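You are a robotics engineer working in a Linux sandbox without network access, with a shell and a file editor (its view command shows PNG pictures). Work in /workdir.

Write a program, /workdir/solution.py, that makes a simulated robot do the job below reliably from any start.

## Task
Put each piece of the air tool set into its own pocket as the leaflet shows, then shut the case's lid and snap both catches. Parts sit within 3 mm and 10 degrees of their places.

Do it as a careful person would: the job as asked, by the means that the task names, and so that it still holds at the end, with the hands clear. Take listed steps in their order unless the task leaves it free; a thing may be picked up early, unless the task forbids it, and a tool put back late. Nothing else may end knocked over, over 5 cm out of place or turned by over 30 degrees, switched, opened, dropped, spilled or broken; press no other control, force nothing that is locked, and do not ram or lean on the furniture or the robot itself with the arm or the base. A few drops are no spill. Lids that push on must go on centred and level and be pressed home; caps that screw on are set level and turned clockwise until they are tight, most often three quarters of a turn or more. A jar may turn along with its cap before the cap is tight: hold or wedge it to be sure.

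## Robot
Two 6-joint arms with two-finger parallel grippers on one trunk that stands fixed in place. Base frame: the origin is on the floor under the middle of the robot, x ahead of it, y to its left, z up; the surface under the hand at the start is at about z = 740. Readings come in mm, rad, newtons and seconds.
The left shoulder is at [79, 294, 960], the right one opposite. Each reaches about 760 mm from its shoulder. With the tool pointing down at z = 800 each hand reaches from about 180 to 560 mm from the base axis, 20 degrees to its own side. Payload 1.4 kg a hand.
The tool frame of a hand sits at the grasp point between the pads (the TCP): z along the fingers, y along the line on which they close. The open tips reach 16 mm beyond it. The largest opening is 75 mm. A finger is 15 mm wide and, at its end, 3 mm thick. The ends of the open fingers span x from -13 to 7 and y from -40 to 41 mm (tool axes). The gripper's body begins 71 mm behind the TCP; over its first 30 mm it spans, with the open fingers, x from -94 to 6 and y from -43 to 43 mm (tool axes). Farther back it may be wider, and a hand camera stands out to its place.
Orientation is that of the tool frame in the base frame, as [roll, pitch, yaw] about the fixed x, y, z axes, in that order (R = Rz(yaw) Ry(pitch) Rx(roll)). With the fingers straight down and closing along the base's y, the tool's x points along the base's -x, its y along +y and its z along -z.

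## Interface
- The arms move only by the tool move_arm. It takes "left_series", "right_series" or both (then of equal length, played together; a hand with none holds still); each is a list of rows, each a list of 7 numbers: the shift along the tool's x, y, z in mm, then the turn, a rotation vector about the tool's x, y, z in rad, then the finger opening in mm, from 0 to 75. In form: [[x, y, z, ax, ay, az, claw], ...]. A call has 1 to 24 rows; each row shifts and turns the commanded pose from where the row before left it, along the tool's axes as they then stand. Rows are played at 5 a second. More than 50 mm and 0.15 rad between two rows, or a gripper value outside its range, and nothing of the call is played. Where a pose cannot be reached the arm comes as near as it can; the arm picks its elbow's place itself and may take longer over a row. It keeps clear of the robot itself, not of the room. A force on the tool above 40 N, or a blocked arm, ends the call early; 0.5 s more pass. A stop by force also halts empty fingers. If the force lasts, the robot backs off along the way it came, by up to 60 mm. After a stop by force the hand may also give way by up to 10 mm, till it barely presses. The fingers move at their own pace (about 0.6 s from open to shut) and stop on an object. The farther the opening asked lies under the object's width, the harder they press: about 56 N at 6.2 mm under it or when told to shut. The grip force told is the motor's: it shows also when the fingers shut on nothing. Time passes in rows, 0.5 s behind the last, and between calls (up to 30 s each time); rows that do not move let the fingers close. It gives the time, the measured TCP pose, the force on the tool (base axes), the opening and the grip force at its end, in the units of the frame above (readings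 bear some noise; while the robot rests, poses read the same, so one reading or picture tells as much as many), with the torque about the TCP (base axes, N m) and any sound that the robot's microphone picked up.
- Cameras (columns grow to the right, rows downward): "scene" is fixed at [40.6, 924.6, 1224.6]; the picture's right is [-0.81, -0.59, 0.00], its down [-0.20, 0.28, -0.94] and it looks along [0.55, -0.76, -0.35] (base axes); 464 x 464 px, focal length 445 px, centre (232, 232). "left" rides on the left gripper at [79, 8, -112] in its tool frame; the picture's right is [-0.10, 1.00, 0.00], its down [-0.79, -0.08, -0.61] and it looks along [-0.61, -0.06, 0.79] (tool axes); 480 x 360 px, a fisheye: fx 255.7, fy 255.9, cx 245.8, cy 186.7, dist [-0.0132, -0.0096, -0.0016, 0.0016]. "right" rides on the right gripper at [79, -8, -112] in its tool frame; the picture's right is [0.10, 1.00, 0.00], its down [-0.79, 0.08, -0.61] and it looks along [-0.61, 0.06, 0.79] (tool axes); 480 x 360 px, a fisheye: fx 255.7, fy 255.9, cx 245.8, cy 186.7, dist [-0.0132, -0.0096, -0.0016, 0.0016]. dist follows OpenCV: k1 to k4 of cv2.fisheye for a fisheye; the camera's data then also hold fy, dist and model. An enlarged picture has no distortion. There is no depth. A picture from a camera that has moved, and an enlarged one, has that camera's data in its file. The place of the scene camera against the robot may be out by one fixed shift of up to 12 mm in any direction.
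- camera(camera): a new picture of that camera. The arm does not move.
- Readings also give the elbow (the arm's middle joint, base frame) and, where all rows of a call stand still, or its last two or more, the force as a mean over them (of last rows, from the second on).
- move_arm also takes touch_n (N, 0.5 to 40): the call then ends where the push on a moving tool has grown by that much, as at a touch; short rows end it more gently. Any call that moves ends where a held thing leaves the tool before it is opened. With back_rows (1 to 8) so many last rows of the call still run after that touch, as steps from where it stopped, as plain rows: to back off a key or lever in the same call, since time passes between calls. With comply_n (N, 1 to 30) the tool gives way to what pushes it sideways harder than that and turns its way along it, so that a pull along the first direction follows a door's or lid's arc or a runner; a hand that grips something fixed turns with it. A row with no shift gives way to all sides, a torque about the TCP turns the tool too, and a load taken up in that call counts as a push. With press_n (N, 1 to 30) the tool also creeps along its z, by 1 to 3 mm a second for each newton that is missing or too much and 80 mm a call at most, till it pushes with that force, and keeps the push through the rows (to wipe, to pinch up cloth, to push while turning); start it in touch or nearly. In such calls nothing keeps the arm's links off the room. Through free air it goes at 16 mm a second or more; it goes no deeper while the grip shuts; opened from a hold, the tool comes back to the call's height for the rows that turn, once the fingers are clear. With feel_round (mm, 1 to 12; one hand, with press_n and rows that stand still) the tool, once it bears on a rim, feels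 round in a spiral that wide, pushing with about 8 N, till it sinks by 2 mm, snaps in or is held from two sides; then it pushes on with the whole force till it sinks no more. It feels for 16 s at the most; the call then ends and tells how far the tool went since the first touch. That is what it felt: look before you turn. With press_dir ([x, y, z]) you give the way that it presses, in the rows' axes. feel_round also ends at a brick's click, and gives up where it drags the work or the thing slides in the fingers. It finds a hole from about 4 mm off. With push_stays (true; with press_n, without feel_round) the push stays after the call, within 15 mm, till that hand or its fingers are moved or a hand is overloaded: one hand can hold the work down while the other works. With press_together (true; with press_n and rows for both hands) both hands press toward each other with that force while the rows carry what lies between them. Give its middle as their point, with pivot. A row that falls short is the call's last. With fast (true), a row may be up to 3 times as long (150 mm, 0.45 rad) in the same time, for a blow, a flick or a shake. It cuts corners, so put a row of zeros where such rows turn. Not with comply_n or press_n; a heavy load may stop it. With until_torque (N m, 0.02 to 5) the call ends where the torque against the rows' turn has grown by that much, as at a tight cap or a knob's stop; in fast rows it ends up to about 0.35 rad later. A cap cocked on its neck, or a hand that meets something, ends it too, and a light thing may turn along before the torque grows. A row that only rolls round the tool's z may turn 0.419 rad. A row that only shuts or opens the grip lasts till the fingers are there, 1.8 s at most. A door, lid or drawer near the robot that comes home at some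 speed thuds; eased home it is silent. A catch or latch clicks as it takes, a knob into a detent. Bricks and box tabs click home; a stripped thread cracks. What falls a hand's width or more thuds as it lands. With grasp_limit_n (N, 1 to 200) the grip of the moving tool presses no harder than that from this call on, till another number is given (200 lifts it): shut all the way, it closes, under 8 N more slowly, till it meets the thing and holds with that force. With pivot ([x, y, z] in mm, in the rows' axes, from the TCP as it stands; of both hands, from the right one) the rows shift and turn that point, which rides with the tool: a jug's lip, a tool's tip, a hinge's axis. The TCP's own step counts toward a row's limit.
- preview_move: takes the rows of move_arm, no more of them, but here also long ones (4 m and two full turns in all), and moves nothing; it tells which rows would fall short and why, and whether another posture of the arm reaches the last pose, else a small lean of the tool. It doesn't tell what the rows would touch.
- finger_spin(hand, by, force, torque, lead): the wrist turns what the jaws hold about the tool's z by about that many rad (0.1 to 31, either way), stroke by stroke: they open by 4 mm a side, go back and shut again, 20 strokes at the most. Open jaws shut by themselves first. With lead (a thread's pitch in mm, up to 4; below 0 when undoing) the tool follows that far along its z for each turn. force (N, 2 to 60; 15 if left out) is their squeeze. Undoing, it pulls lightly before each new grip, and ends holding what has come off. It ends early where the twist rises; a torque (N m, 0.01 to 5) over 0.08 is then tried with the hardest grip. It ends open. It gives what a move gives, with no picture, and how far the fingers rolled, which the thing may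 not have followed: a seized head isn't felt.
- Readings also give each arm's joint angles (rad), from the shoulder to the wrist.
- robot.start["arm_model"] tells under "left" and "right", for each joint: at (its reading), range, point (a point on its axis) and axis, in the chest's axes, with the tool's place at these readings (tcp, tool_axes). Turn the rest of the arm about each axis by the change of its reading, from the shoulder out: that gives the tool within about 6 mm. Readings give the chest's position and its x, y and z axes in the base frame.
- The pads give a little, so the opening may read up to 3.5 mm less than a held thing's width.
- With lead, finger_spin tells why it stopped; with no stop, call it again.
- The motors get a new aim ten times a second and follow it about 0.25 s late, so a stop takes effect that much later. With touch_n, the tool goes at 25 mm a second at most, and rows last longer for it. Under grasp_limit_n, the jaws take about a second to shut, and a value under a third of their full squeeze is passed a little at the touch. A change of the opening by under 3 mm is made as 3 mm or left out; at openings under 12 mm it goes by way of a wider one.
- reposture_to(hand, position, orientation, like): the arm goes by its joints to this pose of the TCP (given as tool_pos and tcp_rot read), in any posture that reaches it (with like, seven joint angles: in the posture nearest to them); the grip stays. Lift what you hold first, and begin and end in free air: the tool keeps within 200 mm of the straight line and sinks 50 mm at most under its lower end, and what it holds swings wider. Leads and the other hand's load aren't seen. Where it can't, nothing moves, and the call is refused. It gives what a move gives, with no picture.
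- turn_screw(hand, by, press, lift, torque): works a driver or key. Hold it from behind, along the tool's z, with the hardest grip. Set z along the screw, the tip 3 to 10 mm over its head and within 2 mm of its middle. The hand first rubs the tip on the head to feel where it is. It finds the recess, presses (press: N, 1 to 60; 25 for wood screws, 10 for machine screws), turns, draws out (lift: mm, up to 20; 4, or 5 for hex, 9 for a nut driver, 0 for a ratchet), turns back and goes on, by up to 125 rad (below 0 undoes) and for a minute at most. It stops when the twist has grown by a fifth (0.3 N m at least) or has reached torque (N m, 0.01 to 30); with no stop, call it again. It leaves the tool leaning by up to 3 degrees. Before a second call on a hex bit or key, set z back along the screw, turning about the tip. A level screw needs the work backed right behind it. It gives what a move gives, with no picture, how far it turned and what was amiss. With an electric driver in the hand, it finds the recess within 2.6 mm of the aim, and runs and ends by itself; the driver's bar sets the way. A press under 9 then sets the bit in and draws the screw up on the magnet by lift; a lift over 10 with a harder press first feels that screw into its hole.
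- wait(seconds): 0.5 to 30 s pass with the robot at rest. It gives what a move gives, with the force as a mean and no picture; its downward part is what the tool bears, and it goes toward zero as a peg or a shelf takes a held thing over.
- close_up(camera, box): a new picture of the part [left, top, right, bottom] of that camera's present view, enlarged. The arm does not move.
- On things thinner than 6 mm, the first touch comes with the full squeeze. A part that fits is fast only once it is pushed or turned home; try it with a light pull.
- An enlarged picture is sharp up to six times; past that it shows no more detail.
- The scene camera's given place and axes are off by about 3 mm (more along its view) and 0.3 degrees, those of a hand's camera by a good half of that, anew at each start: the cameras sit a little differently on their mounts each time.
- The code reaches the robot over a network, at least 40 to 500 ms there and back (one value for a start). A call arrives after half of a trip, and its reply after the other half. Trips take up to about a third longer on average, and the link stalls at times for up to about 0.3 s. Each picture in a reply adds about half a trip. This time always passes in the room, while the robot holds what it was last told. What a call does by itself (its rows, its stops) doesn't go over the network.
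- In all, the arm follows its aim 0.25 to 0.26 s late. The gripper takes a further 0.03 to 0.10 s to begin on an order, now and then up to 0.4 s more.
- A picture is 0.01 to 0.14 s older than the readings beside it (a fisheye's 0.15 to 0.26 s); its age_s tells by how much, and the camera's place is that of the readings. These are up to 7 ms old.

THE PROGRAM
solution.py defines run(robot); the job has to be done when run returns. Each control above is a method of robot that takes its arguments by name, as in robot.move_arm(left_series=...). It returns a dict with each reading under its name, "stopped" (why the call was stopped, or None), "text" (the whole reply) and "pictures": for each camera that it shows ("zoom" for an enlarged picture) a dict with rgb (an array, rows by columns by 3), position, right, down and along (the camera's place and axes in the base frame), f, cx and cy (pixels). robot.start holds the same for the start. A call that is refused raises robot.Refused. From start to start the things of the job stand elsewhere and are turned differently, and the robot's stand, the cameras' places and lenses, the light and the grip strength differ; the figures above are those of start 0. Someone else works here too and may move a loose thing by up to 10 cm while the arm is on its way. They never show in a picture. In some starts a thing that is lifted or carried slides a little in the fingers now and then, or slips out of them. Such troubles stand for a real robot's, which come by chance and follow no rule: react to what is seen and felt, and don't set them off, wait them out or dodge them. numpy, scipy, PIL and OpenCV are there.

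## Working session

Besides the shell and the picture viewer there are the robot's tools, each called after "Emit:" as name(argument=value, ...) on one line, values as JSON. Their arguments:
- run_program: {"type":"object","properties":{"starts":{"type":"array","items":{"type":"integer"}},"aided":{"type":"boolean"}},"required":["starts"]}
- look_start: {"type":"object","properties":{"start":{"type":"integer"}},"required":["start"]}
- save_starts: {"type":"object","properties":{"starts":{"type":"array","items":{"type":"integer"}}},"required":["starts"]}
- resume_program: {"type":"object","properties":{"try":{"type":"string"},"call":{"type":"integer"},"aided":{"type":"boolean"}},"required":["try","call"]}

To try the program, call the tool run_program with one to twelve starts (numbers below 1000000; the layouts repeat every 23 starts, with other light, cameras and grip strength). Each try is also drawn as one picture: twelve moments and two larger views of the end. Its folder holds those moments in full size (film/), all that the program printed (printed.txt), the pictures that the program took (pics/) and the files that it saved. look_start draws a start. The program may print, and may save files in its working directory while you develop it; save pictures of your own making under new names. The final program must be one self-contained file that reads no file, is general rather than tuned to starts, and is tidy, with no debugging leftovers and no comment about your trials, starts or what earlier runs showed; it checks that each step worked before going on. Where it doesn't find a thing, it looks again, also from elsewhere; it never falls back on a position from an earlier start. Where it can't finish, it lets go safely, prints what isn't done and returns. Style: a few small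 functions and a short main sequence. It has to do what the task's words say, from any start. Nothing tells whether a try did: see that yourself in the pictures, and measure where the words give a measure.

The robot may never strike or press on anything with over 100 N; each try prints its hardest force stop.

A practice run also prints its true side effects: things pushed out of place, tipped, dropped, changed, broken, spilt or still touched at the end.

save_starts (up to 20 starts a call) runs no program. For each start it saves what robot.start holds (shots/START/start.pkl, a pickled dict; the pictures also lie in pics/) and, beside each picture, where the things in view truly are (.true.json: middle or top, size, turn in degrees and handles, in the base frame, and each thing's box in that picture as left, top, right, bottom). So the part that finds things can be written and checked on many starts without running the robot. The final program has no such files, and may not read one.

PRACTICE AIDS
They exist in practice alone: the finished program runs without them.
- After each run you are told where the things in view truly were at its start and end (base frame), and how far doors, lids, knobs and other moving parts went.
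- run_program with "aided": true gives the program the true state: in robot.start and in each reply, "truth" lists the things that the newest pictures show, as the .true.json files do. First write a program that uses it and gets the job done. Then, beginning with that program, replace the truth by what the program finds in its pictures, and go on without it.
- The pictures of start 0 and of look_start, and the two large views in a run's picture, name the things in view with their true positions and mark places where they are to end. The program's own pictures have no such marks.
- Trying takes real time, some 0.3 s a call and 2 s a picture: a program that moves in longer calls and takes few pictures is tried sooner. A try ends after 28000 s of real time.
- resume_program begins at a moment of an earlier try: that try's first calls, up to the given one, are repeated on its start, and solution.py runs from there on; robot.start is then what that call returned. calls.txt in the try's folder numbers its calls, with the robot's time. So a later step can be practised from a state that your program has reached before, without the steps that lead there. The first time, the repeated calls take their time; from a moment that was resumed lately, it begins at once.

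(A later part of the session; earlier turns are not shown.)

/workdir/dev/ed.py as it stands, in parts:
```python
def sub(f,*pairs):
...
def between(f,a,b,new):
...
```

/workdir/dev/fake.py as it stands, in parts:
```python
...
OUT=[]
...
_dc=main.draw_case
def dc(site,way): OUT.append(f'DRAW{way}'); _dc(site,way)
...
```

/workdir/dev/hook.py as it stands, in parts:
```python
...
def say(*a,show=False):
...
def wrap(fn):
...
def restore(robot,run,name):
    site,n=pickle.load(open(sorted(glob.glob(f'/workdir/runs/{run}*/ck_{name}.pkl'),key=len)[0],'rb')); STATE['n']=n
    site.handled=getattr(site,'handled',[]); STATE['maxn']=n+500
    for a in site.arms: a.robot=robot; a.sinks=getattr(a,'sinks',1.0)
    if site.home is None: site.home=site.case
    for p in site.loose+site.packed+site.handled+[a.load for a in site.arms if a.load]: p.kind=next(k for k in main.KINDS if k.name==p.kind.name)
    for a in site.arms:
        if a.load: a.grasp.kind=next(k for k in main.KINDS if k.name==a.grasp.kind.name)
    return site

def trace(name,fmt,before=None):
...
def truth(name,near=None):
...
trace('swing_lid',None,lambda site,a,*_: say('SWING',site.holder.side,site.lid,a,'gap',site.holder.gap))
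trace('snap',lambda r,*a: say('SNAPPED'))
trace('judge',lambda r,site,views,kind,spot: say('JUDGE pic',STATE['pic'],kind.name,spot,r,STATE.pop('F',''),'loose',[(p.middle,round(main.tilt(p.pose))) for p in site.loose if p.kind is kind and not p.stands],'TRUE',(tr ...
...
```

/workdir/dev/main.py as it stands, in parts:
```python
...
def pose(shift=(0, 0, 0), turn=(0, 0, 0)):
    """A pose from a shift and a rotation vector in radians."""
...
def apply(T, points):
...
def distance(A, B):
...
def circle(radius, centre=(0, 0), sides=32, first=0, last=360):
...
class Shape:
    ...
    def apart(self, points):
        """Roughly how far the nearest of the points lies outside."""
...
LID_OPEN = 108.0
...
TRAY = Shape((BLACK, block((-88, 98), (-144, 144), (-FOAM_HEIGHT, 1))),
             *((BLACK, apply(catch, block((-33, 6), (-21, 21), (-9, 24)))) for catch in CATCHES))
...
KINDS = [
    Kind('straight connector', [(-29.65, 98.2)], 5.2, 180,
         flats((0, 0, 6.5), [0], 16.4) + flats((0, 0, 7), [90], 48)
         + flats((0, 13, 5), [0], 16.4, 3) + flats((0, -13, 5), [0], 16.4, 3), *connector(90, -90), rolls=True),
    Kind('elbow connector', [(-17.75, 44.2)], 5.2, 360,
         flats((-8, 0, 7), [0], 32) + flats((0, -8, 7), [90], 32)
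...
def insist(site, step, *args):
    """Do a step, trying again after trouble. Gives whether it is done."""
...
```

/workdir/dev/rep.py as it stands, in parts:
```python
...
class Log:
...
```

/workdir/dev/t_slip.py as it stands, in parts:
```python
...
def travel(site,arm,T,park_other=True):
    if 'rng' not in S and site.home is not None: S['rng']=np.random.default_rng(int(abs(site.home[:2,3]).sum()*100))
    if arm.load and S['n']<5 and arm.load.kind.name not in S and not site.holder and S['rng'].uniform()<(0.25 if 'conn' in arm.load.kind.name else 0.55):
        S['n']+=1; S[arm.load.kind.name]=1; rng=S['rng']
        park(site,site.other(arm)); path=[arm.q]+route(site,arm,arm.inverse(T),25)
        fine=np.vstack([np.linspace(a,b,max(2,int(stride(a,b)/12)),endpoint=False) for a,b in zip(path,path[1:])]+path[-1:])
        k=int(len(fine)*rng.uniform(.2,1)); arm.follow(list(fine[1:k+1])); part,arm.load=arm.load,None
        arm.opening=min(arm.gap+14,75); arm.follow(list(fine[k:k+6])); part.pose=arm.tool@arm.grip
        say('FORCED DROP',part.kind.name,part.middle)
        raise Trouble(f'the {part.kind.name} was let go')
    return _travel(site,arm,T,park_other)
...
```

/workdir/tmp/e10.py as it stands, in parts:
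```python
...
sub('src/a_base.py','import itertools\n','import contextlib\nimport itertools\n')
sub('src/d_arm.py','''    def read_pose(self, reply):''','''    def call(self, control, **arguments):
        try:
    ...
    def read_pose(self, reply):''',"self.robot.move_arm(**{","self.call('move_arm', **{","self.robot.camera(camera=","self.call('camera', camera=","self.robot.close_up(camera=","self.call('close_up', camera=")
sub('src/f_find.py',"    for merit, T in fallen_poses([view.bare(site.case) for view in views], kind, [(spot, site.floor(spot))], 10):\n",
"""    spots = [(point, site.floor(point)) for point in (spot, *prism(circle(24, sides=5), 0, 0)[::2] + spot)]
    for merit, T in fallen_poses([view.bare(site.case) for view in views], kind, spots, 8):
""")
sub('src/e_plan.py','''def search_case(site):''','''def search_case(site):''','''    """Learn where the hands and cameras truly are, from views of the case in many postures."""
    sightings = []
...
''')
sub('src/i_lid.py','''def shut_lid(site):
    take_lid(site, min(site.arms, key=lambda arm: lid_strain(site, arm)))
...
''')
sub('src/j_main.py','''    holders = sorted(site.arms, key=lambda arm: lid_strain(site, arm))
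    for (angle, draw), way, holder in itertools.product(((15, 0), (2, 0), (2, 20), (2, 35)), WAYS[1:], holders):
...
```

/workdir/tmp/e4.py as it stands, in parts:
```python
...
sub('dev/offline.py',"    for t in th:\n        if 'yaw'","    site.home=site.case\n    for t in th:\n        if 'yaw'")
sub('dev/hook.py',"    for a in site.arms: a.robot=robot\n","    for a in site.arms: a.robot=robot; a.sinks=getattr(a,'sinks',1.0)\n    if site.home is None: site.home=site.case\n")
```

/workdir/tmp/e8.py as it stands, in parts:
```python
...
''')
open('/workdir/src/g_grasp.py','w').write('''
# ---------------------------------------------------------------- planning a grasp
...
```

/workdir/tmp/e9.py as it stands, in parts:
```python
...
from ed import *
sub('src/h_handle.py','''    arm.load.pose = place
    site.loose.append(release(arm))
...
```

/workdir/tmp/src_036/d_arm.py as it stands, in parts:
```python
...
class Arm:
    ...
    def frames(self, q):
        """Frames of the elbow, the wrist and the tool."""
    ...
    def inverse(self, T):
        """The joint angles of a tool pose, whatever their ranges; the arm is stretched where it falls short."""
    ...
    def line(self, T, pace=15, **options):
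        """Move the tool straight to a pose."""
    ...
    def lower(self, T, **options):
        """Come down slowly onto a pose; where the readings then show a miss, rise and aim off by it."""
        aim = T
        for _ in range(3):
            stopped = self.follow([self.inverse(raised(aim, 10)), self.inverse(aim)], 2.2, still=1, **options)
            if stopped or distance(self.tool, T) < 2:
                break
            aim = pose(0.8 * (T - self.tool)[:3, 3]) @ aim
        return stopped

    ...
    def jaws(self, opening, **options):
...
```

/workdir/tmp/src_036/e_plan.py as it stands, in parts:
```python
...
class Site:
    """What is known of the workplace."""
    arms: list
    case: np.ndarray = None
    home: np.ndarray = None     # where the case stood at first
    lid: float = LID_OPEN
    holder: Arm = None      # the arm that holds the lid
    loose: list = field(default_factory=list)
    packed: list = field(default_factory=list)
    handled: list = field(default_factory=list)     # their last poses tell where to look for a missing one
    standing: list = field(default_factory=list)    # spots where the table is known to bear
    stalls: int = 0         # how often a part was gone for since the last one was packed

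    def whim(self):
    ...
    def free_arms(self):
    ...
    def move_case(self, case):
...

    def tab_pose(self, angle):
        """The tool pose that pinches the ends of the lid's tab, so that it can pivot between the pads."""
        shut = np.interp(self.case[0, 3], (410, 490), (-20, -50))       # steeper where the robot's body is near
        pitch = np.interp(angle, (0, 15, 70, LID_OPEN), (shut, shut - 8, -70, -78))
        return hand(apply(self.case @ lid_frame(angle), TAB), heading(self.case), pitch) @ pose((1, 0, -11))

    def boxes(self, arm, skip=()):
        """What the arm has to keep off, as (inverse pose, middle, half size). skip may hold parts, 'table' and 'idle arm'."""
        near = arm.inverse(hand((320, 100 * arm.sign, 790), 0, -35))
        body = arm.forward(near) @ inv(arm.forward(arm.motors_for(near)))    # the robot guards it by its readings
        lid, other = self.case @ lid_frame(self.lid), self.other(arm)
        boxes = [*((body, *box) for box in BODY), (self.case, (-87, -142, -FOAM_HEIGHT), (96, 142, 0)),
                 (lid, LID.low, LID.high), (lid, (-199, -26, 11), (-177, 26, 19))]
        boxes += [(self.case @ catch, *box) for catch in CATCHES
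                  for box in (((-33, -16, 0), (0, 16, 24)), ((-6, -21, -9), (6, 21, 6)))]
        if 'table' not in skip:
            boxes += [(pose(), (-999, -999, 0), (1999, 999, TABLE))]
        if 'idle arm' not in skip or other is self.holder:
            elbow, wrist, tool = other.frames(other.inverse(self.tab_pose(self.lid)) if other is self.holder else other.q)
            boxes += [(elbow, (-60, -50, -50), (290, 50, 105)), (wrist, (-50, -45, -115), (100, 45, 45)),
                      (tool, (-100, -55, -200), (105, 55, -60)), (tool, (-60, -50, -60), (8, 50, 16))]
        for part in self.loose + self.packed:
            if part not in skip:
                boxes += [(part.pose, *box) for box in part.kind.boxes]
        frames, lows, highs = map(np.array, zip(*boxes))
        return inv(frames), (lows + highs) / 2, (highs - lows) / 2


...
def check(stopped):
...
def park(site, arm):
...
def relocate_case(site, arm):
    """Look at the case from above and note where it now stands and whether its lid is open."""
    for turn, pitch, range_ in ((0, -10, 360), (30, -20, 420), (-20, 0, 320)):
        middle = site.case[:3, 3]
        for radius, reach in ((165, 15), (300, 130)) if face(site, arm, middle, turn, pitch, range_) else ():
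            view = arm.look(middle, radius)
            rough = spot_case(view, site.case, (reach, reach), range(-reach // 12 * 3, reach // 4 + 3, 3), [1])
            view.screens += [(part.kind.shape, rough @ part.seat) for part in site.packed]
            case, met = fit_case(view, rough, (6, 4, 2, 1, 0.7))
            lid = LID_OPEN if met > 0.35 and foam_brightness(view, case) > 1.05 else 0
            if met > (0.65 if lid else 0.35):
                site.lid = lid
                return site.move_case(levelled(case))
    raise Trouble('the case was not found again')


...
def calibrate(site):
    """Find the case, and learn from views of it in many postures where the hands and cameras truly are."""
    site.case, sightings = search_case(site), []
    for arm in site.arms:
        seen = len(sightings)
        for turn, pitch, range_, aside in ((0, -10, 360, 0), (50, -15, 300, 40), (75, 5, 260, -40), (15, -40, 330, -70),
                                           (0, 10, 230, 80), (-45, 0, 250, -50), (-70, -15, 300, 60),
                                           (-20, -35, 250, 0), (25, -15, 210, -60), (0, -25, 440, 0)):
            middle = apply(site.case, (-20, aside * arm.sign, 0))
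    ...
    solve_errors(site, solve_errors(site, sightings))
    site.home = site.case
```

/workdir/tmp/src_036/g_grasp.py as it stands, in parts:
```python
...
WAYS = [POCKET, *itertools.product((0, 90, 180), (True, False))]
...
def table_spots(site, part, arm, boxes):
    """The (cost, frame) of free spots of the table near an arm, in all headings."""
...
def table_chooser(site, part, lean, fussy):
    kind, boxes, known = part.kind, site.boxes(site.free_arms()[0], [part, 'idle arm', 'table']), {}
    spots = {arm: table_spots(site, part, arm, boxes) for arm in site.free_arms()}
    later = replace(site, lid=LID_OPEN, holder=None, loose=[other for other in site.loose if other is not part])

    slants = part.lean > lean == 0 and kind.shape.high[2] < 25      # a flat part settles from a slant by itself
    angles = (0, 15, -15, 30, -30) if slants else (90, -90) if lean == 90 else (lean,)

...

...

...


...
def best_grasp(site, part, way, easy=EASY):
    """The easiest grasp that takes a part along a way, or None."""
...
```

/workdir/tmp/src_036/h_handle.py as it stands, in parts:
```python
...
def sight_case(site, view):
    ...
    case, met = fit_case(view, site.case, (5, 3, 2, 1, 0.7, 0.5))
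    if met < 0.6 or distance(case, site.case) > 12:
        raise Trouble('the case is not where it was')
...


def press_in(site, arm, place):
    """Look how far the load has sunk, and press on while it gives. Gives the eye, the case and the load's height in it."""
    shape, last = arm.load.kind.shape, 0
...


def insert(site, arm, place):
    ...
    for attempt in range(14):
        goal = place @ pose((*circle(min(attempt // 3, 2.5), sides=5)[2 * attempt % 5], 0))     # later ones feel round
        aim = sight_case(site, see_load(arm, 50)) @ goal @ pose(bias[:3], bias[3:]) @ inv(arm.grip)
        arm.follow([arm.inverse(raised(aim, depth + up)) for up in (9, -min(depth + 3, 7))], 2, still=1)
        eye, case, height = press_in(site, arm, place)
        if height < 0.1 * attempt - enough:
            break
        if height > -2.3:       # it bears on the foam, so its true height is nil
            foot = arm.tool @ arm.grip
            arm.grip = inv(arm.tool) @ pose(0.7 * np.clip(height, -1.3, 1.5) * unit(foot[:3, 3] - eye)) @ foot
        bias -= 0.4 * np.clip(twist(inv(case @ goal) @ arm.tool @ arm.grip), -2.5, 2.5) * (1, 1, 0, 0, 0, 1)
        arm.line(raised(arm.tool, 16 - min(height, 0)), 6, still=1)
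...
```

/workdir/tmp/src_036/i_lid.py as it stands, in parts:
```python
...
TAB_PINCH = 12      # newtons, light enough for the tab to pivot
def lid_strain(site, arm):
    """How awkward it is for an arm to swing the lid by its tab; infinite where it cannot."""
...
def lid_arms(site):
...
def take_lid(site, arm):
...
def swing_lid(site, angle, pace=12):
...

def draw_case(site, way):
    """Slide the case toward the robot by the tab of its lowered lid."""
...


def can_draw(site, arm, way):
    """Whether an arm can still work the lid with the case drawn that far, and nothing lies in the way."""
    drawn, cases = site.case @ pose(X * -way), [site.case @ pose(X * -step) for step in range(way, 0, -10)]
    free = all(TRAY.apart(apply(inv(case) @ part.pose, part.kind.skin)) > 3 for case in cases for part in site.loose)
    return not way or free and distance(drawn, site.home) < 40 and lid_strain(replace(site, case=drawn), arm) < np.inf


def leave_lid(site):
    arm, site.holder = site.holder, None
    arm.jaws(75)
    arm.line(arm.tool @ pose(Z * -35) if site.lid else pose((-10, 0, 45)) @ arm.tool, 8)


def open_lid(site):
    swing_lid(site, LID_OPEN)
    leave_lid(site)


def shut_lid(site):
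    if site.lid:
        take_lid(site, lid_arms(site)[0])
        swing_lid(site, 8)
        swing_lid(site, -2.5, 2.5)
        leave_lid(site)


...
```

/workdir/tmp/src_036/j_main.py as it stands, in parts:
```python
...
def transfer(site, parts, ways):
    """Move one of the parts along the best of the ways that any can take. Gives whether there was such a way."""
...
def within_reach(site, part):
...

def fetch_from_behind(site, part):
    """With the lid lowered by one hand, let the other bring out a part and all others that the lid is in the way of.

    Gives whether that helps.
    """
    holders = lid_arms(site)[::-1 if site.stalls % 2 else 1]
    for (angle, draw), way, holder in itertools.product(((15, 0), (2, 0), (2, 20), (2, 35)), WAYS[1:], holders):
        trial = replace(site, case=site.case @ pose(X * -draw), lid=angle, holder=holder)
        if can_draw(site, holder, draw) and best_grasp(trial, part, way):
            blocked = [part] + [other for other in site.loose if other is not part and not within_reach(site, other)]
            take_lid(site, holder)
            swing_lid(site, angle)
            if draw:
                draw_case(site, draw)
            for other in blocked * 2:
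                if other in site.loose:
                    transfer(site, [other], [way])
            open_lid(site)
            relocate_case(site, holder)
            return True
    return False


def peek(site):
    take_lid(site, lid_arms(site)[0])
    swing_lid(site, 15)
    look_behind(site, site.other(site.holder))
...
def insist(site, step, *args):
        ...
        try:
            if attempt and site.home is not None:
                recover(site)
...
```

```bash
cd /workdir; export OMP_NUM_THREADS=1 OPENBLAS_NUM_THREADS=1; cat > tmp/e1.py <<'E'
from ed import *
sub('src/d_arm.py','''        """Come down slowly onto a pose; where the readings then show a miss, rise and aim off by it."""''',
'''        """Come down slowly onto a pose; where the readings then show a miss, rise and aim off by it.

        The options hold for the first descent only, since friction in turning round feels like a touch.
        """''',
'''            aim = pose(0.8 * (T - self.tool)[:3, 3]) @ aim
''','''            aim, options = pose(0.8 * (T - self.tool)[:3, 3]) @ aim, {}
''')
sub('src/e_plan.py','''    home: np.ndarray = None     # where the case stood at first
''','''    calibrated: bool = False
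    drawn: float = 0        # how far the case has been drawn from its place toward the robot
''',
'''    def tab_pose(self, angle):''','''    def supposing(self, drawn, **changes):
        """A copy to plan with, in which the case is drawn that far."""
        case = self.case @ pose(X * (self.drawn - drawn))
        packed = [replace(part, pose=case @ part.seat) for part in self.packed]
        return replace(self, case=case, drawn=drawn, packed=packed, **changes)

    def tab_pose(self, angle):''',
'''    site.home = site.case
''','''    site.calibrated = True
''',
'''        """What the arm has to keep off, as (inverse pose, middle, half size). skip may hold parts, 'table' and 'idle arm'."""''',
'''        """What an arm has to keep off, as (inverse pose, middle, half size). skip holds parts, 'table', 'idle arm'."""''',
'''            elbow, wrist, tool = other.frames(other.inverse(self.tab_pose(self.lid)) if other is self.holder else other.q)
''','''            q = other.inverse(self.tab_pose(self.lid)) if other is self.holder else other.q
            elbow, wrist, tool = other.frames(q)
''')
sub('src/g_grasp.py','''    kind, boxes, known = part.kind, site.boxes(site.free_arms()[0], [part, 'idle arm', 'table']), {}
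    spots = {arm: table_spots(site, part, arm, boxes) for arm in site.free_arms()}
    later = replace(site, lid=LID_OPEN, holder=None, loose=[other for other in site.loose if other is not part])

''','''    later = site.supposing(0, lid=LID_OPEN, holder=None, loose=[other for other in site.loose if other is not part])
    now_and_later = (state.boxes(site.free_arms()[0], [part, 'idle arm', 'table']) for state in (site, later))
    kind, boxes, known = part.kind, [np.concatenate(column) for column in zip(*now_and_later)], {}
    spots = {arm: table_spots(later, part, arm, boxes) for arm in site.free_arms()}
''')
sub('src/h_handle.py','''    if met < 0.6 or distance(case, site.case) > 12:''','''    if met < 0.52 or distance(case, site.case) > 12:''',
'''    """Look how far the load has sunk, and press on while it gives. Gives the eye, the case and the load's height in it."""''',
'''    """Look how far the load has sunk, and press on while it gives. Gives the eye, the case and the load's height."""''',
'''        goal = place @ pose((*circle(min(attempt // 3, 2.5), sides=5)[2 * attempt % 5], 0))     # later ones feel round
''','''        goal = place @ pose((*circle(attempt // 5 * 0.8, sides=5)[2 * attempt % 5], 0))     # later ones feel round
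''',
'''        if height < 0.1 * attempt - enough:
            break
        if height > -2.3:       # it bears on the foam, so its true height is nil
            foot''','''        if height < -enough:
            break
        if height < -2.1:       # the fingers may bear on the foam: sinking as far once more will do
            enough = max(0.7 * depth - 0.6, 2)
        else:                   # it bears on the rim, so its true height is nil
            foot''',
'''        bias -= 0.4 * np.clip''','''        bias -= 0.35 * np.clip''')
between('src/i_lid.py','def draw_case(','def leave_lid(','''def can_draw(site, arm, way):
    """Whether an arm can still work the lid with the case drawn that far, and nothing lies in the way."""
    trials = [site.supposing(step) for step in np.linspace(way, site.drawn, 8, endpoint=False)]
    return way == site.drawn or (
        trials[0].case[0, 3] > 400 and lid_strain(trials[0], arm) < np.inf
        and all(TRAY.apart(apply(inv(trial.case) @ part.pose, part.kind.skin)) > 3
                for trial in trials for part in site.loose))


def draw_case(site, way):
    """Slide the case by the tab of its lowered lid till it is drawn that far; 0 puts it back in its place."""
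    if way != site.drawn and can_draw(site, site.holder, way):
        park(site, site.other(site.holder))
        site.holder.jaws(0, grasp_limit_n=40)
        site.move_case(site.supposing(way).case)
        site.drawn = way
        check(site.holder.line(site.tab_pose(site.lid), 4, still=1, grasp_limit_n=40))
        site.holder.jaws(0, grasp_limit_n=TAB_PINCH)


''')
sub('src/i_lid.py','''def open_lid(site):
    swing_lid''','''def open_lid(site):
    if site.lid < 10:
        draw_case(site, 0)
    swing_lid''',
'''        swing_lid(site, 8)
''','''        swing_lid(site, 8)
        draw_case(site, 0)
''')
between('src/j_main.py','def fetch_from_behind(','def peek(','''def fetch_from_behind(site, part):
    """With the lid lowered by one hand, let the other bring out a part and all others that the lid is in the way of.

    Where the part stays out of reach, the lid goes lower and the case is drawn away. Gives whether that may help.
    """
    stages, holders = [(15, 0), (2, 0), (2, 40), (2, 80)], lid_arms(site)[::-1 if site.stalls % 2 else 1]
    for (angle, draw), way, holder in itertools.product(stages, WAYS[1:3], holders):
        if can_draw(site, holder, draw) and best_grasp(site.supposing(draw, lid=angle, holder=holder), part, way):
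            break
    else:
        return False
    blocked = [part] + [other for other in site.loose if other is not part and not within_reach(site, other)]
    take_lid(site, holder)
    for angle, draw in stages[stages.index((angle, draw)):]:
        if part in site.loose and can_draw(site, holder, draw):
            swing_lid(site, angle)
            draw_case(site, draw)
            for other in blocked * 2:
                if other in site.loose:
                    transfer(site, [other], WAYS[1:3] if other is part else [way])
    open_lid(site)
    relocate_case(site, holder)
    return True


''')
sub('src/j_main.py','if attempt and site.home is not None:','if attempt and site.calibrated:')
sub('dev/hook.py',"    if site.home is None: site.home=site.case\n","    site.calibrated=True\n",
"trace('snap',","trace('draw_case',lambda r,site,way: say('DRAWN',site.drawn,'of',way,site.case[:2,3],'true',(truth('air tool case') or {}).get('centre')))\ntrace('snap',")
sub('dev/t_slip.py',"site.home is not None","site.calibrated","site.home[","site.case[")
E
./py tmp/e1.py; python3 build.py dev t_full; cat dev/fake.py; cat dev/mc.py; awk 'length>120{print FILENAME": "FNR}' src/*.py
```

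```text
1934 lines
"""offline: run the planning logic with a perfect robot"""
from offline import *
OUT=[]
def run_(self,commands,still=0,**o):
    if commands: self.motors=self.command=commands[-1]; self.play=np.zeros(6)
    self.clicked=True; self.gap=max(self.opening,getattr(self,'w',0)) if self.opening==0 else self.opening
Arm.run=run_
main.see_load=lambda arm,b=0,fresh=0: setattr(arm.load,'pose',arm.tool@arm.grip)
main.look_again=lambda site,arm,part: True; main.track=lambda v,part:(part.pose,1)
def sp(site,arm): main.see_load(arm); return site.case
class V:
    eye=np.zeros(3)
main.look_at_table=lambda *a: V(); main.fit=lambda v,s,T,*a,**k:(T,1); Arm.look=lambda *a,**k:V(); main.sight_case=lambda site,v: site.case
def follow(self,path,pace=35,**o):
    assert self.room(path[-1])>-0.02,(self.side,path[-1])
    self.run([self.motors_for(path[-1])])
    for _ in range(3): self.motors=self.motors+path[-1]-self.q
Arm.follow=follow
_pick=main.pick
def pitch(T): return round(np.degrees(np.arctan2(T[2,0],-T[2,2])))
def pick(site,part,g): g.arm.w=g.width; part.pose0=part.pose; OUT.append(f'{part.kind.name[:3]}:{g.arm.side[0]}{pitch(part.pose@g.hold)}'); return _pick(site,part,g)
main.pick=pick
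_sd=main.set_down
main.confirm=lambda site,*a: setattr(site,'stalls',0); main.relocate_case=lambda *a: None
_tl=main.take_lid
def tl(site,arm): arm.w=50; OUT.append('LID'+arm.side[0]); _tl(site,arm)
main.take_lid=tl
_sw=main.swing_lid
def sw(site,a,*b): OUT.append(f'({a:.0f})'); _sw(site,a,*b)
main.swing_lid=sw
def sd(site,g,place): OUT[-1]+=f'>({place[0,3]:.0f},{place[1,3]:.0f}'+(f' t{tilt(place):.0f}' if tilt(place)>1 else '')+(f' p{pitch(place@inv(g.grip))}' if abs(tilt(place)-tilt(g.load.pose0))>20 else '')+')'; return _sd(site,g,place)
main.set_down=sd
_dc=main.draw_case
def dc(site,way): OUT.append(f'DRAW{way}'); _dc(site,way)
main.draw_case=dc
_route=main.route; RT=[]
def route(site,arm,goal,margin):
    t=time.time(); r=_route(site,arm,goal,margin); t=time.time()-t
    if r: RT.append((t,sum(stride(a,b) for a,b in zip([arm.q]+r,r)),stride(arm.q,goal)))
    else: OUT.append(f'[no{margin} {t:.0f}s]')
    return r
main.route=route
if __name__=='__main__':
  for s in map(int,sys.argv[1:]):
    site=make(s); OUT.clear(); t=time.time()
    for kind in KINDS:
        for _ in range(8):
            if not site.counts()[kind]: break
            try: main.advance(site,kind)
            except Trouble as e: OUT.append(f'!!{e}'); break
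        if any(a.load for a in site.arms): break
    try:
        main.shut_lid(site); [main.snap(site,a,c) for a,c in zip(site.arms,CATCHES)]
    except Trouble as e: OUT.append(f'!!{e}')
    print(s,round(time.time()-t),'route',np.sum(RT,0).round(),*OUT,flush=True); RT.clear()
"""Monte-Carlo over the hard parts: mc.py SAMPLES NOISE layouts..."""
from fake import *
E=pickle.load(open('tmp/errs.pkl','rb'))
if not os.environ.get('ROUTE'): main.route=lambda site,arm,goal,margin:[goal]
def sample(s,i,noise):
    rng=np.random.default_rng(100*s+i); site=make(s); k=rng.integers(len(E)//2)
    for j,a in enumerate(site.arms): a.errors=E[2*k+j].copy(); a.motors=a.inverse(park_pose(a))
    site.case=site.case@pose((4,0,0))
    for p in site.loose: p.pose=pose((3+rng.normal(0,noise),rng.normal(0,noise/2),0))@p.pose; p.true=p.pose
    return site
def hard(site,p):
    c=apply(inv(site.case),p.middle)
    return c[0]>100 and abs(c[1])<260 or min(norm((p.middle-a.base)[:2]) for a in site.arms)>600
def la(site,arm,part):
    part.pose=getattr(part,'true',part.pose); return True
main.look_again=la
if __name__=='__main__':
  N,noise=int(sys.argv[1]),float(sys.argv[2])
  for s in map(int,sys.argv[3:]):
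    res=[]
    for i in range(N):
        site=sample(s,i,noise); OUT.clear(); t=time.time(); H=[p for p in site.loose if hard(site,p)]
        if not H: break
        for kind in KINDS:
            for p in [p for p in site.loose if p.kind is kind and p not in H and not any(h.kind is kind for h in H)]:
                site.loose.remove(p); p.seat=kind.seats[len(kind.seats)-site.counts()[kind]]; p.pose=site.case@p.seat; site.packed.append(p)
            try: main.pack(site,kind)
            except Trouble as e: OUT.append(f'!!{e}'); break
        r=' '.join(OUT); res.append(('F:'+r.split('!!')[1][-28:]) if '!!' in r else ''.join(o[0]+o[4:] if o[:4]=='DRAW' else 'L' if o[:3]=='LID' else '' for o in OUT) or 'ok')
        if os.environ.get('V'): print(s,i,round(time.time()-t),r)
    if res: print(s,res,flush=True)
src/c_vision.py: 126
```

```bash
cd /workdir; export OMP_NUM_THREADS=1 OPENBLAS_NUM_THREADS=1; nproc; ./py - <<'E'
from ed import *
sub('dev/fake.py',"def dc(site,way): OUT.append(f'DRAW{way}'); _dc(site,way)","def dc(site,way):\n    was=site.drawn; _dc(site,way)\n    if way!=was: OUT.append(f'DRAW{way}'+('' if site.drawn==way else 'x'))")
E
sed -n 126p src/c_vision.py; (for l in "1 2 3 4 5 6" "7 8 9 10 11 12" "13 14 15 16 17" "18 19 20 21 22 0"; do timeout 560 ./py dev/mc.py 5 3 $l & done; wait) 2>&1 | tail -30
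```

```text
1
    white = np.where(light > 0.8 * np.percentile(light[seen], 100 - 2.2e5 / light.size), 1, -1).astype(np.float32) * seen
7 ['ok', 'ok', 'ok', 'ok', 'ok']
8 ['ok', 'ok', 'ok', 'ok', 'ok']
9 ['L', 'L', 'L', 'L', 'L']
13 ['ok', 'ok', 'ok', 'ok', 'ok']
18 ['L', 'L', 'L', 'L', 'L']
10 ['ok', 'ok', 'ok', 'ok', 'ok']
1 ['L', 'L', 'LD40D0', 'LD40D0', 'L']
14 ['L', 'L', 'L', 'L', 'L']
11 ['L', 'L', 'L', 'L', 'L']
15 ['ok', 'ok', 'ok', 'ok', 'ok']
```

```bash
cd /workdir; unset OMP_NUM_THREADS; nproc; ./py - <<'E'
from ed import *
sub('src/c_vision.py',"    white = np.where(light > 0.8 * np.percentile(light[seen], 100 - 2.2e5 / light.size), 1, -1).astype(np.float32) * seen\n",
"    level = 0.8 * np.percentile(light[seen], 100 - 2.2e5 / light.size)\n    white = np.where(light > level, 1, -1).astype(np.float32) * seen\n")
E
cat > dev/t_draw.py <<'E'
"""fetch the gauge from behind the case with the longest draw"""
from hook import *
from main import *
import main
_t=main.transfer
def transfer(site,parts,ways):
    if site.holder and site.drawn<80: return False
    return _t(site,parts,ways)
main.transfer=transfer
def go(robot):
    site=restore(robot,'036_start24','372')
    insist(site,pack,KINDS[7])
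run=wrap(go)
E
python3 build.py dev t_draw; W=150 X="case met" ./n 036_start24 360 385
```

```text
2
1935 lines
[360] load pic 148 met 0.95 n 1 gap 45.80 grip [-2.1 1.2 0.4 0. -0.2 -0. ]
[360] INSERT yaw 33 pitch -28 q [0.5, 1.04, 1.08, 0.52, 1.53, -0.07] z -6.00
[362] load pic 149 met 0.95 n 2 gap 45.80 grip [-2.1 1.2 0.4 0. -0.2 -0. ]
[366] load pic 151 met 0.96 n 2 gap 45.80 grip [-2. 1.2 0.1 0. -0.2 -0. ]
[372] SEATED pic 153 tape roll met 0.96 [-0.2 -0.7 -0. ] mid [ 45.8 -101.8 3. ] TRUE [ 50. -102. 3.] yaw -48 tilt 0 case [50
[375] RELOCATE pic 154 left met 0.98 [509.6 76.7] 2.90
[378] SWING left 108.00 2 gap 49.80
```

Emit:
resume_program(try="036_start24", call=372, aided=true)

```text
start 24: the program ran to its end; ended at 2341 s after 501 calls; force stops 0; side effects: kit lid is still touched; picture: runs/038_start24/film.png
truly, at the start (base frame, mm): blow gun middle [652.0, 335.0, 751.0], turned 128.0 degrees; dial gauge middle [663.0, -10.0, 752.0], turned -78.0 degrees; thread tape roll middle [521.0, -217.0, 749.0], turned -163.0 degrees; tire chuck middle [369.0, 268.0, 749.0], turned -107.0 degrees; quick coupler middle [625.0, -122.0, 762.0], turned 101.0 degrees; hex reducer middle [561.0, -404.0, 755.0], turned -12.0 degrees; quick coupler middle [622.0, -395.0, 762.0], turned -26.0 degrees; hex reducer middle [346.0, -238.0, 755.0], turned 37.0 degrees; steel nipple middle [605.0, -195.0, 760.0], turned -5.0 degrees; steel nipple middle [354.0, 47.0, 760.0], turned 75.0 degrees; steel nipple middle [373.0, -100.0, 760.0], turned -105.0 degrees; tee connector middle [652.0, 494.0, 748.0], turned -143.0 degrees; elbow connector middle [446.0, 402.0, 748.0], turned -1.0 degrees; straight connector middle [492.0, 334.0, 748.0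], turned -88.0 degrees; left case catch middle [396.0, 135.0, 757.0], turned to 60.0 degrees (shut 0.0, open 60.0); air tool case middle [502.0, 50.0, 752.0], turned -90.0 degrees
truly, at the end (base frame, mm): blow gun middle [451.0, 108.0, 766.0], turned -87.0 degrees; dial gauge middle [663.0, -10.0, 752.0], turned -78.0 degrees; thread tape roll middle [475.0, -54.0, 767.0], turned -129.0 degrees; tire chuck middle [355.0, 114.0, 768.0], turned -87.0 degrees; quick coupler middle [625.0, -122.0, 762.0], turned 101.0 degrees; hex reducer middle [561.0, -404.0, 755.0], turned -12.0 degrees; quick coupler middle [622.0, -395.0, 762.0], turned -26.0 degrees; hex reducer middle [346.0, -238.0, 755.0], turned 37.0 degrees; steel nipple middle [362.0, 9.0, 774.0], turned 33.0 degrees; steel nipple middle [400.0, 11.0, 774.0], turned 31.0 degrees; steel nipple middle [380.0, 41.0, 774.0], turned -27.0 degrees; tee connector middle [441.0, 86.0, 767.0], turned -87.0 degrees; elbow connector middle [397.0, 80.0, 767.0], turned -87.0 degrees; straight connector middle [390.0, 141.0, 767.0], turned -87.0 degrees; clear case lid middle [430.0, 45.0, 815.0], turned to 15.3 degrees (shut 0.0, open 108.0); right case catch middle [318.0, -45.0, 757.0], turned to 60.0 degrees (shut 0.0, open 60.0)
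truly, parts that move: left case catch turns from 0 (shut) to 60 (open) degrees: 60 at the start, 60 to 60 on the way, 60 at the end; right case catch turns from 0 (shut) to 60 (open) degrees: 60 at the start, 60 to 60 on the way, 60 at the end; clear case lid turns from 0 (shut) to 108 (open) degrees: 108 at the start, -0 to 108 on the way, 15.3 at the end
>> Setback: an arm was stopped: stopped in row 6 (right hand): the held thing left the tool; the commanded pose is now the measured one.
>> Setback: an arm was stopped: stopped in row 15 (right hand): the held thing left the tool; the commanded pose is now the measured one.
>> Setback: an arm was stopped: stopped in row 13 (left hand): the held thing left the tool; the commanded pose is now the measured one.
>> Setback: an arm was stopped: stopped in row 14 (left hand): the held thing left the tool; the commanded pose is now the measured one.
>> Setback: the dial gauge cannot be brought to its pocket.
>> Setback: the dial gauge cannot be brought to its pocket.
KeyboardInterrupt: BUDGET
real 1378.04 cpu 382.01 calls 873 pics 66
```

```bash
cd /workdir; export OMP_NUM_THREADS=1 OPENBLAS_NUM_THREADS=1; W=170 X="case met" ./n 038_start24 372 470 | cut -c1-140
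```

```text
[375] RELOCATE pic 1 left met 0.98 [509.6 76.8] 3.00
[378] SWING left 108.00 2 gap 49.80
[383] DRAWN 40 of 40 [469.6 74.7] true None
[383] SWING left 2 2 gap 49.90
[388] DRAWN 80 of 80 [429.7 72.6] true None
[391] again pic 2 dial gauge (array([ -2.7, -17.2, 0. ]), -4)
[394] again pic 4 dial gauge False
[400] DRAWN 0 of 0 [509.6 76.8] true None
[400] SWING left 2 108.00 gap 49.80
[406] RELOCATE pic 5 left met 0.98 [499.7 68.5] 0.79
[412] JUDGE pic 8 dial gauge [665. 11. 748.] True [(1.28, 1), (1.23, 1), (1.22, 1)] loose [] TRUE [663.0, -10.0, 752.0] 0
[415] RELOCATE pic 9 right met 0.96 [501.7 69.5] 1.07
[418] SWING right 108.00 2 gap 49.80
[420] reply: None ['heard: thud']
[423] DRAWN 40 of 40 [461.7 68.7] true None
[423] SWING right 2 2 gap 49.80
[428] DRAWN 80 of 80 [421.7 68. ] true None
[432] DRAWN 0 of 0 [501.7 69.5] true None
[432] SWING right 2 108.00 gap 49.80
[438] RELOCATE pic 10 right met 0.97 [490.5 78.9] 3.74
[440] RELOCATE pic 11 right met 0.97 [490.6 78. ] 3.66
[443] SWING right 108.00 2 gap 49.70
[445] reply: None ['heard: thud']
[448] DRAWN 40 of 40 [450.6 75.4] true None
[448] SWING right 2 2 gap 49.70
[449] reply: stopped in row 6 (right hand): the held thing left the tool; the commanded pose is now the measured one ['stopped in row 6 (rig
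[449] >> Setback: an arm was stopped: stopped in row 6 (right hand): the held thing left the tool; the commanded pose is now the measured on
[455] RELOCATE pic 13 right met 0.70 [475.7 76.7] 2.13
[457] RELOCATE pic 14 right met 0.80 [475.9 75.7] 2.08
[463] DRAWN 0 of 0 [515.8 77.1] true None
[463] SWING right 0 108.00 gap 49.90
[469] RELOCATE pic 15 right met 0.94 [495.3 82.3] 4.63
```

```bash
cd /workdir; export OMP_NUM_THREADS=1 OPENBLAS_NUM_THREADS=1; cat tmp/v.py; ./py tmp/v.py 038_start24:2,3,4,5; ./py - <<'E'
from rep import *
L=Log('038_start24')
for e in L.log:
    if 388<=e.get('n',0)<=400:
        if e['kind']=='look':
            print(e['n'],'look',e['pic'],e['tag'],e['side'],e['tool'][:3,3],'q',e['motors'].round(2).tolist(),[(t['name'],t['centre'],t['yaw']) for t in e['truth'] if 'gauge' in t['name'] or 'tool case' in t['name']])
        if e['kind']=='fit' and e['name']=='dial gauge': print('   fit',e['caller'],e['T'][:3,3],round(e['met'],2),'from',e['guess'][:3,3])
E
```

```text
from rep import *
# v.py run:pic,pic run:pic ...
ims=[]
for a in sys.argv[1:]:
    r,p=a.split(':'); L=Log(r)
    for i in p.split(','): ims.append(cv2.resize(L.view(int(i)).picture['rgb'],(340,340)))
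montage(ims,min(4,len(ims)))
(340, 1360, 3)
391 look 2 look_at_table right [670.8  26.6 808.4] q [0.4, 1.32, 0.64, 0.3, 1.31, -0.24] [('dial gauge', [663.0, -10.0, 752.0], -78.0)]
   fit <genexpr> [683.8  41.1 735.8] 0.14 from [677.9  30.8 740. ]
   fit <genexpr> [683.3  23.6 732.8] 0.87 from [683.2  22.5 732.9]
   fit identify [675.4  12.8 736.8] 0.48 from [670.7   7.5 740. ]
393 look 3 look_at_table right [665.6  12.2 797.6] q [0.39, 1.25, 0.8, 0.21, 1.36, -0.19] [('dial gauge', [663.0, -10.0, 752.0], -78.0)]
   fit <genexpr> [677.3  14.1 737. ] 0.18 from [675.4  12.8 740. ]
   fit <genexpr> [675.1  20.7 733.7] 0.59 from [671.6  14.9 736. ]
   fit identify [662.9  15.8 736.5] 0.44 from [656.5  10.6 740. ]
394 look 4 look_at_table right [665.6  12.2 797.6] q [0.39, 1.25, 0.8, 0.21, 1.36, -0.19] [('dial gauge', [663.0, -10.0, 752.0], -78.0)]
   fit identify [662.7  15.7 736.5] 0.47 from [655.8   9.4 740. ]
   fit identify [663.4  16.4 736.3] 0.46 from [656.5  10.7 740. ]
```

View /workdir/tmp/a.png

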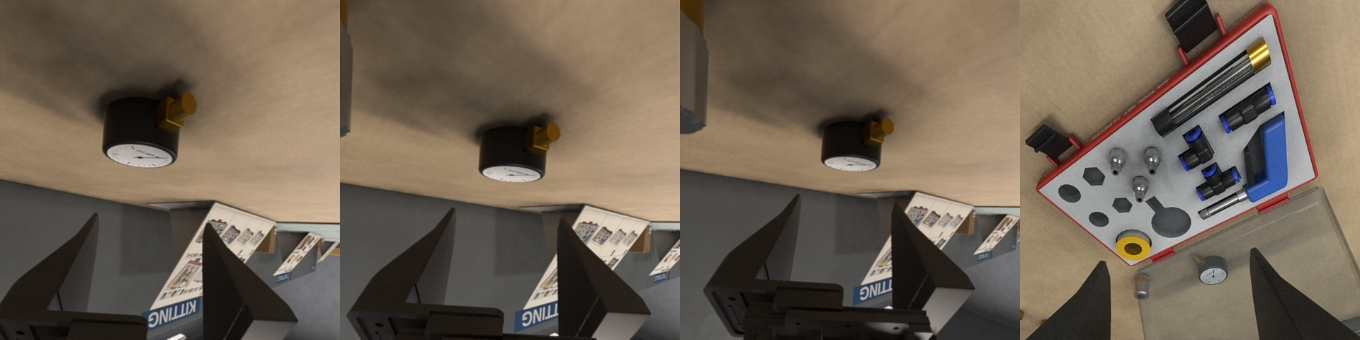

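```bash
cd /workdir; sed -n 1,290p src/c_vision.py | awk '/^def fit\(/,0' 
```

```text
def fit(view, shape, guess, slack, spans=(2.5, 1.5, 1, 0.7, 0.5), yaw=0):
    """Refine the pose of a shape (None for the foam) on its edges; gives the pose and the share of edges met.

    slack is how far the guess may be off, in mm and degrees: along and about its own axes, turned by yaw.
    """
    centre = pose(shape.middle if shape else (0, 0, 0)) @ turned(Z, yaw)
    slack = np.r_[slack[:3], np.radians(slack[3:])]
    moved = lambda x: guess @ centre @ pose(x[:3] * slack[:3], x[3:] * slack[3:]) @ inv(centre)
    x, met = np.zeros(6), 0.0
    for span in spans:
        T = moved(x)
        points, tangents, normals = shape.edges(apply(inv(T), view.eye)) if shape else FOAM_EDGES
        shown = view.shows(apply(T, points + normals), 4) & view.shows(apply(T, points - normals), 4)
        if shown.sum() < 25:
            return T, 0.0
        points, tangents, normals = points[shown], tangents[shown], normals[shown]
        pixels, ahead, beside = (view.project(apply(T, points + way * 0.1)) for way in (0, tangents, normals))
        across = unit(ahead - pixels)[:, ::-1] * (1, -1)
        across *= np.sign(np.sum(across * (beside - pixels), 1))[:, None]
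        scale = np.median(norm(beside - pixels, axis=1)) * 10
        offsets, weights = view.edge_offsets(pixels, across, max(span * scale, 1.5), white=not shape)
        miss = lambda x: (np.sum((view.project(apply(moved(x), points)) - pixels) * across, 1) - offsets) / scale
        slopes = np.array([(miss(x + 0.01 * axis) - miss(x)) / 0.01 for axis in np.eye(6)]).T
        for _ in range(4):
            errors = miss(x)
            trust = slopes.T * weights / (1 + (3 * errors / span) ** 2) * 1500 / len(points)
            x = x - np.linalg.solve(trust @ slopes + np.eye(6), trust @ errors + x)
        met = np.mean(weights * (abs(miss(x)) < 0.3 + 0.6 / scale))
    return moved(x), met


def spot_case(view, guess, reach, yaws, sizes):
    """Rough pose of the case, from the best match of the foam's pattern round the guess."""
    scale = 0.4
    image, seen = view.flatten(guess, np.add(reach, (150, 200)), scale)
    light = image.min(2)
    level = 0.8 * np.percentile(light[seen], 100 - 2.2e5 / light.size)
    white = np.where(light > level, 1, -1).astype(np.float32) * seen
    matches = []
    for yaw, size in itertools.product(yaws, sizes):
        stamp = np.zeros((121, 161), np.float32)
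        layers = [(FOAM_OUTLINES[0] * 1.15, -1), (FOAM_OUTLINES[0], 1)] + [(o, -1) for o in FOAM_OUTLINES[1:]]
        for outline, value in layers:
            corners = (outline @ turned(Z, yaw)[:2, :2].T * size * scale)[:, ::-1] + (80, 60)
            cv2.fillPoly(stamp, [np.round(corners * 8).astype(np.int32)], value, shift=3)
        _, score, _, (col, row) = cv2.minMaxLoc(cv2.matchTemplate(white, stamp / size, cv2.TM_CCORR))
        matches.append((score, yaw, size, *(np.array([row + 60.5, col + 80.5]) - np.array(white.shape) / 2) / scale))
    _, yaw, size, x, y = max(matches)
    T = guess @ pose((x, y, 0)) @ turned(Z, yaw)
    T[:3, 3] = view.eye + (T[:3, 3] - view.eye) / size
    return T


def fit_case(view, guess, spans=(3, 2, 1, 0.7, 0.5)):
    return fit(view, None, guess, (20, 20, 20, 6, 6, 6), spans)


def foam_brightness(view, case):
    """How bright the foam shows against the table; a shut lid dims it."""
    points = apply(case, FOAM_EDGES[0] + 2 * FOAM_EDGES[2])
    cols, rows = view.project(points[view.shows(points)]).astype(int).T
    return np.percentile(view.rgb[rows, cols, 1], 65) / view.wood[1]


# ---------------------------------------------------------------- telling the parts from the table

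STAMP = 105     # side of a template, in pixels


def table_colour(rgb):
    pixels = rgb[::4, ::4].reshape(-1, 3) + 1
    warm, red = np.log(pixels[:, 0] / pixels[:, 2]), np.log(pixels[:, 0] / pixels[:, 1])
    wooden = (warm > 0.15) & (warm < 0.8) & (red < 0.35) & (pixels[:, 0] > 70)
    return np.median(pixels[wooden] if wooden.sum() > 200 else pixels, 0)


def colour_maps(image, wood):
    """How black, blue, brassy and grey each pixel is, against the table's colour."""
    level = np.log((image + 8) / (wood + 8))
    warm = level[..., 0] - level[..., 2]
    blue, brass = ramp(-warm, 0.7, 1.1), ramp(warm, 0.2, 0.5)
    black = ramp(-level.mean(2), 0.65, 1) * (1 - blue) * (1 - brass)
    return np.dstack([black, blue, brass, ramp(-warm, 0.12, 0.28) * (1 - blue) * (1 - black)]).astype(np.float32)


def edge_map(image, full):
    """Edges as vectors at twice their angle, of length 1 from the contrast full on."""
    gx, gy = (cv2.Sobel(image, cv2.CV_32F, *order) / 8 for order in ((1, 0), (0, 1)))
    cosine, sine = (np.einsum('ijk->ij', product) for product in (gx * gx - gy * gy, 2 * gx * gy))
    size = np.hypot(cosine, sine) + 1e-9
    return np.dstack([cosine, sine]) * (ramp(np.sqrt(size), full / 4, full) / size)[..., None]


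def picture_maps(view, frame, reach, scale):
    """The four colour maps and the two edge maps of a square on a frame's plane."""
    image, seen = view.flatten(frame, (reach, reach), scale)
    return np.dstack([colour_maps(image, view.wood), edge_map(np.log(image + 15), 0.1)]) * seen[..., None]


def stamp(shape, T, eye, scale):
    """Weights that score picture_maps for a posed shape; T and the eye are in the maps' frame."""
    solids = [apply(T, solid) for solid in shape.solids]
    labels = np.full((STAMP, STAMP), 9, np.uint8)
    for i in np.argsort([-norm(solid.mean(0) - eye) for solid in solids]):
        flat = (eye + (solids[i] - eye) * eye[2] / (eye[2] - solids[i][:, 2:]))[:, 1::-1] * scale + STAMP // 2
        label = GREY if shape.colours[i] == CHROME else int(shape.colours[i])
        cv2.fillConvexPoly(labels, cv2.convexHull(np.round(flat * 8).astype(np.int32)), label, shift=3)
    layers = (labels[..., None] == np.arange(5)).astype(np.float32)
    edges = edge_map(cv2.GaussianBlur(layers, (0, 0), 0.7), 0.3)
    inner, outer = (cv2.dilate(np.float32(labels < 9), np.ones((size, size))) for size in (5, 13))
    rim = (outer - inner)[..., None] / np.sum(outer - inner)
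    areas = np.sqrt(np.bincount(labels.ravel())[:4], dtype=np.float32)
    return np.dstack([layers[..., :4] / (areas * areas.sum() + 1) - rim, edges / np.sum(edges ** 2)]) / 2


def matches(view, shape, poses, play):
    """(score, pose) for each of the poses, which share their middle and may shift across the line of sight by play."""
    middle = apply(poses[0], shape.middle)
    frame = pose(middle)
    frame[:3, :3] = np.linalg.svd((middle - view.eye)[None])[2][::-1].T
    reach = shape.radius + 0.6 * play + 8
    scale = (STAMP // 2 + 0.01) / reach
    spectrum = fft.rfft2(picture_maps(view, frame, reach, scale), axes=(0, 1))
    shifts = fft.fftfreq(STAMP) * STAMP / scale
    allowed = np.hypot(shifts[:, None], shifts) <= play
    for T in poses:
        weights = fft.rfft2(stamp(shape, inv(frame) @ T, apply(inv(frame), view.eye), scale), axes=(0, 1))
        scores = fft.irfft2(np.einsum('ijk,ijk->ij', spectrum, weights.conj()), (STAMP, STAMP))
        row, col = np.unravel_index(np.where(allowed, scores, -1).argmax(), scores.shape)
        yield scores[row, col], pose(frame[:3, :2] @ shifts[[row, col]]) @ T


def match(view, shape, poses, play):
    return max(matches(view, shape, poses, play), key=merit_of)


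def swivelled(shape, T, axis, degrees):
    """A pose turned round the shape's middle, about an axis of the base frame."""
    middle = apply(T, shape.middle)
    return pose(middle) @ turned(axis, degrees) @ pose(-middle) @ T


def grounded(shape, T, eye, floor):
    """A pose slid along the line of sight until the shape rests at a height."""
    ray = apply(T, shape.middle) - eye
    return pose(ray * (floor - apply(T, shape.points)[:, 2].min()) / ray[2]) @ T


def track(view, part):
    """The pose of a part that is thought to lie within some mm of where it did, and the share of its edges met."""
    shape, lean = part.kind.shape, 0.3 if part.stands else 4
    slack = (5, 5, 4, lean, lean, 6 if part.kind.period else 0.1)
    guesses = part.pose, match(view, shape, [part.pose], 14)[1]
    return max((fit(view, shape, guess, slack, SPANS) for guess in guesses), key=lambda entry: entry[1])


def best_heading(view, kind, stance, spot, floor):
    """The best (score, pose) of a kind that rests in a stance on a floor and shows near a spot."""
    T = grounded(kind.shape, pose(spot - apply(stance, kind.shape.middle)) @ stance, view.eye, floor)
    yaws = np.arange(0, 360 if 1 < tilt(stance) < 179 else kind.period or 1, kind.yaw_step)
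    score, T = match(view, kind.shape, [swivelled(kind.shape, T, Z, yaw) for yaw in yaws], 0.5 * kind.radius + 6)
    return score, grounded(kind.shape, T, view.eye, floor)


def likely_spots(view, centre, reach, kinds):
    """The (kind, spot) in a level square where black, blue, brass and edges lie together in enough amounts."""
    maps = picture_maps(view, pose(centre), reach, 1)
    amounts = cv2.blur(np.dstack([maps[..., :3], norm(maps[..., 4:], axis=2)]), (3, 3))[::3, ::3]
    for kind in kinds:
        sigma, needs = 0.65 * kind.radius, np.r_[kind.areas, 30 * kind.radius]
        near = (cv2.GaussianBlur(amounts, (0, 0), sigma / 3) * 2 * np.pi * sigma ** 2 / (needs + 1))[..., needs > 60]
        merit = np.prod(near / (near + 0.6), 2)
        peaks = merit == cv2.dilate(merit, np.ones((int(sigma / 3) * 2 + 1,) * 2))
        for row, col in np.argwhere(peaks & (near.min(2) > 0.07)):
            yield kind, centre + (3 * row - reach, 3 * col - reach, 0)


def candidates(view, centre, reach, kinds):
    """Where in a square of the table the kinds may lie the right way up, as (score, kind, pose, view)."""
    for kind, spot in likely_spots(view, np.array([*centre[:2], TABLE]), reach, kinds):
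        score, T = best_heading(view, kind, pose(), spot, TABLE)
        if score > 0.25:
            yaws = np.linspace(-0.5, 0.5, 5) * kind.yaw_step if kind.period else [0]
            score, T = match(view, kind.shape, [swivelled(kind.shape, T, Z, yaw) for yaw in yaws], 8)
            yield score, kind, grounded(kind.shape, T, view.eye, TABLE), view


def overlap(a, b):
    """Whether two parts seem to lie in the same place."""
    return (a.kind.shape.apart(apply(inv(a.pose), [b.middle])) < 10
            or b.kind.shape.apart(apply(inv(b.pose), [a.middle])) < 10 or norm(a.middle - b.middle) < 25)


def identify(found, parts, counts):
    """The further parts that best explain the candidates, with no more of a kind in all than counts allows."""
    ranked, known = [], list(parts)
    for score, kind, T, view in found:
        if score > 0.3:
            seen, met = fit(view, kind.shape, T, (5, 5, 2, 0.3, 0.3, 10 if kind.period else 0.3))
            if met > 0.45 and score + met > 1.05:
                rank = (score + met) * (kind.areas.sum() + 100) ** 0.12
```

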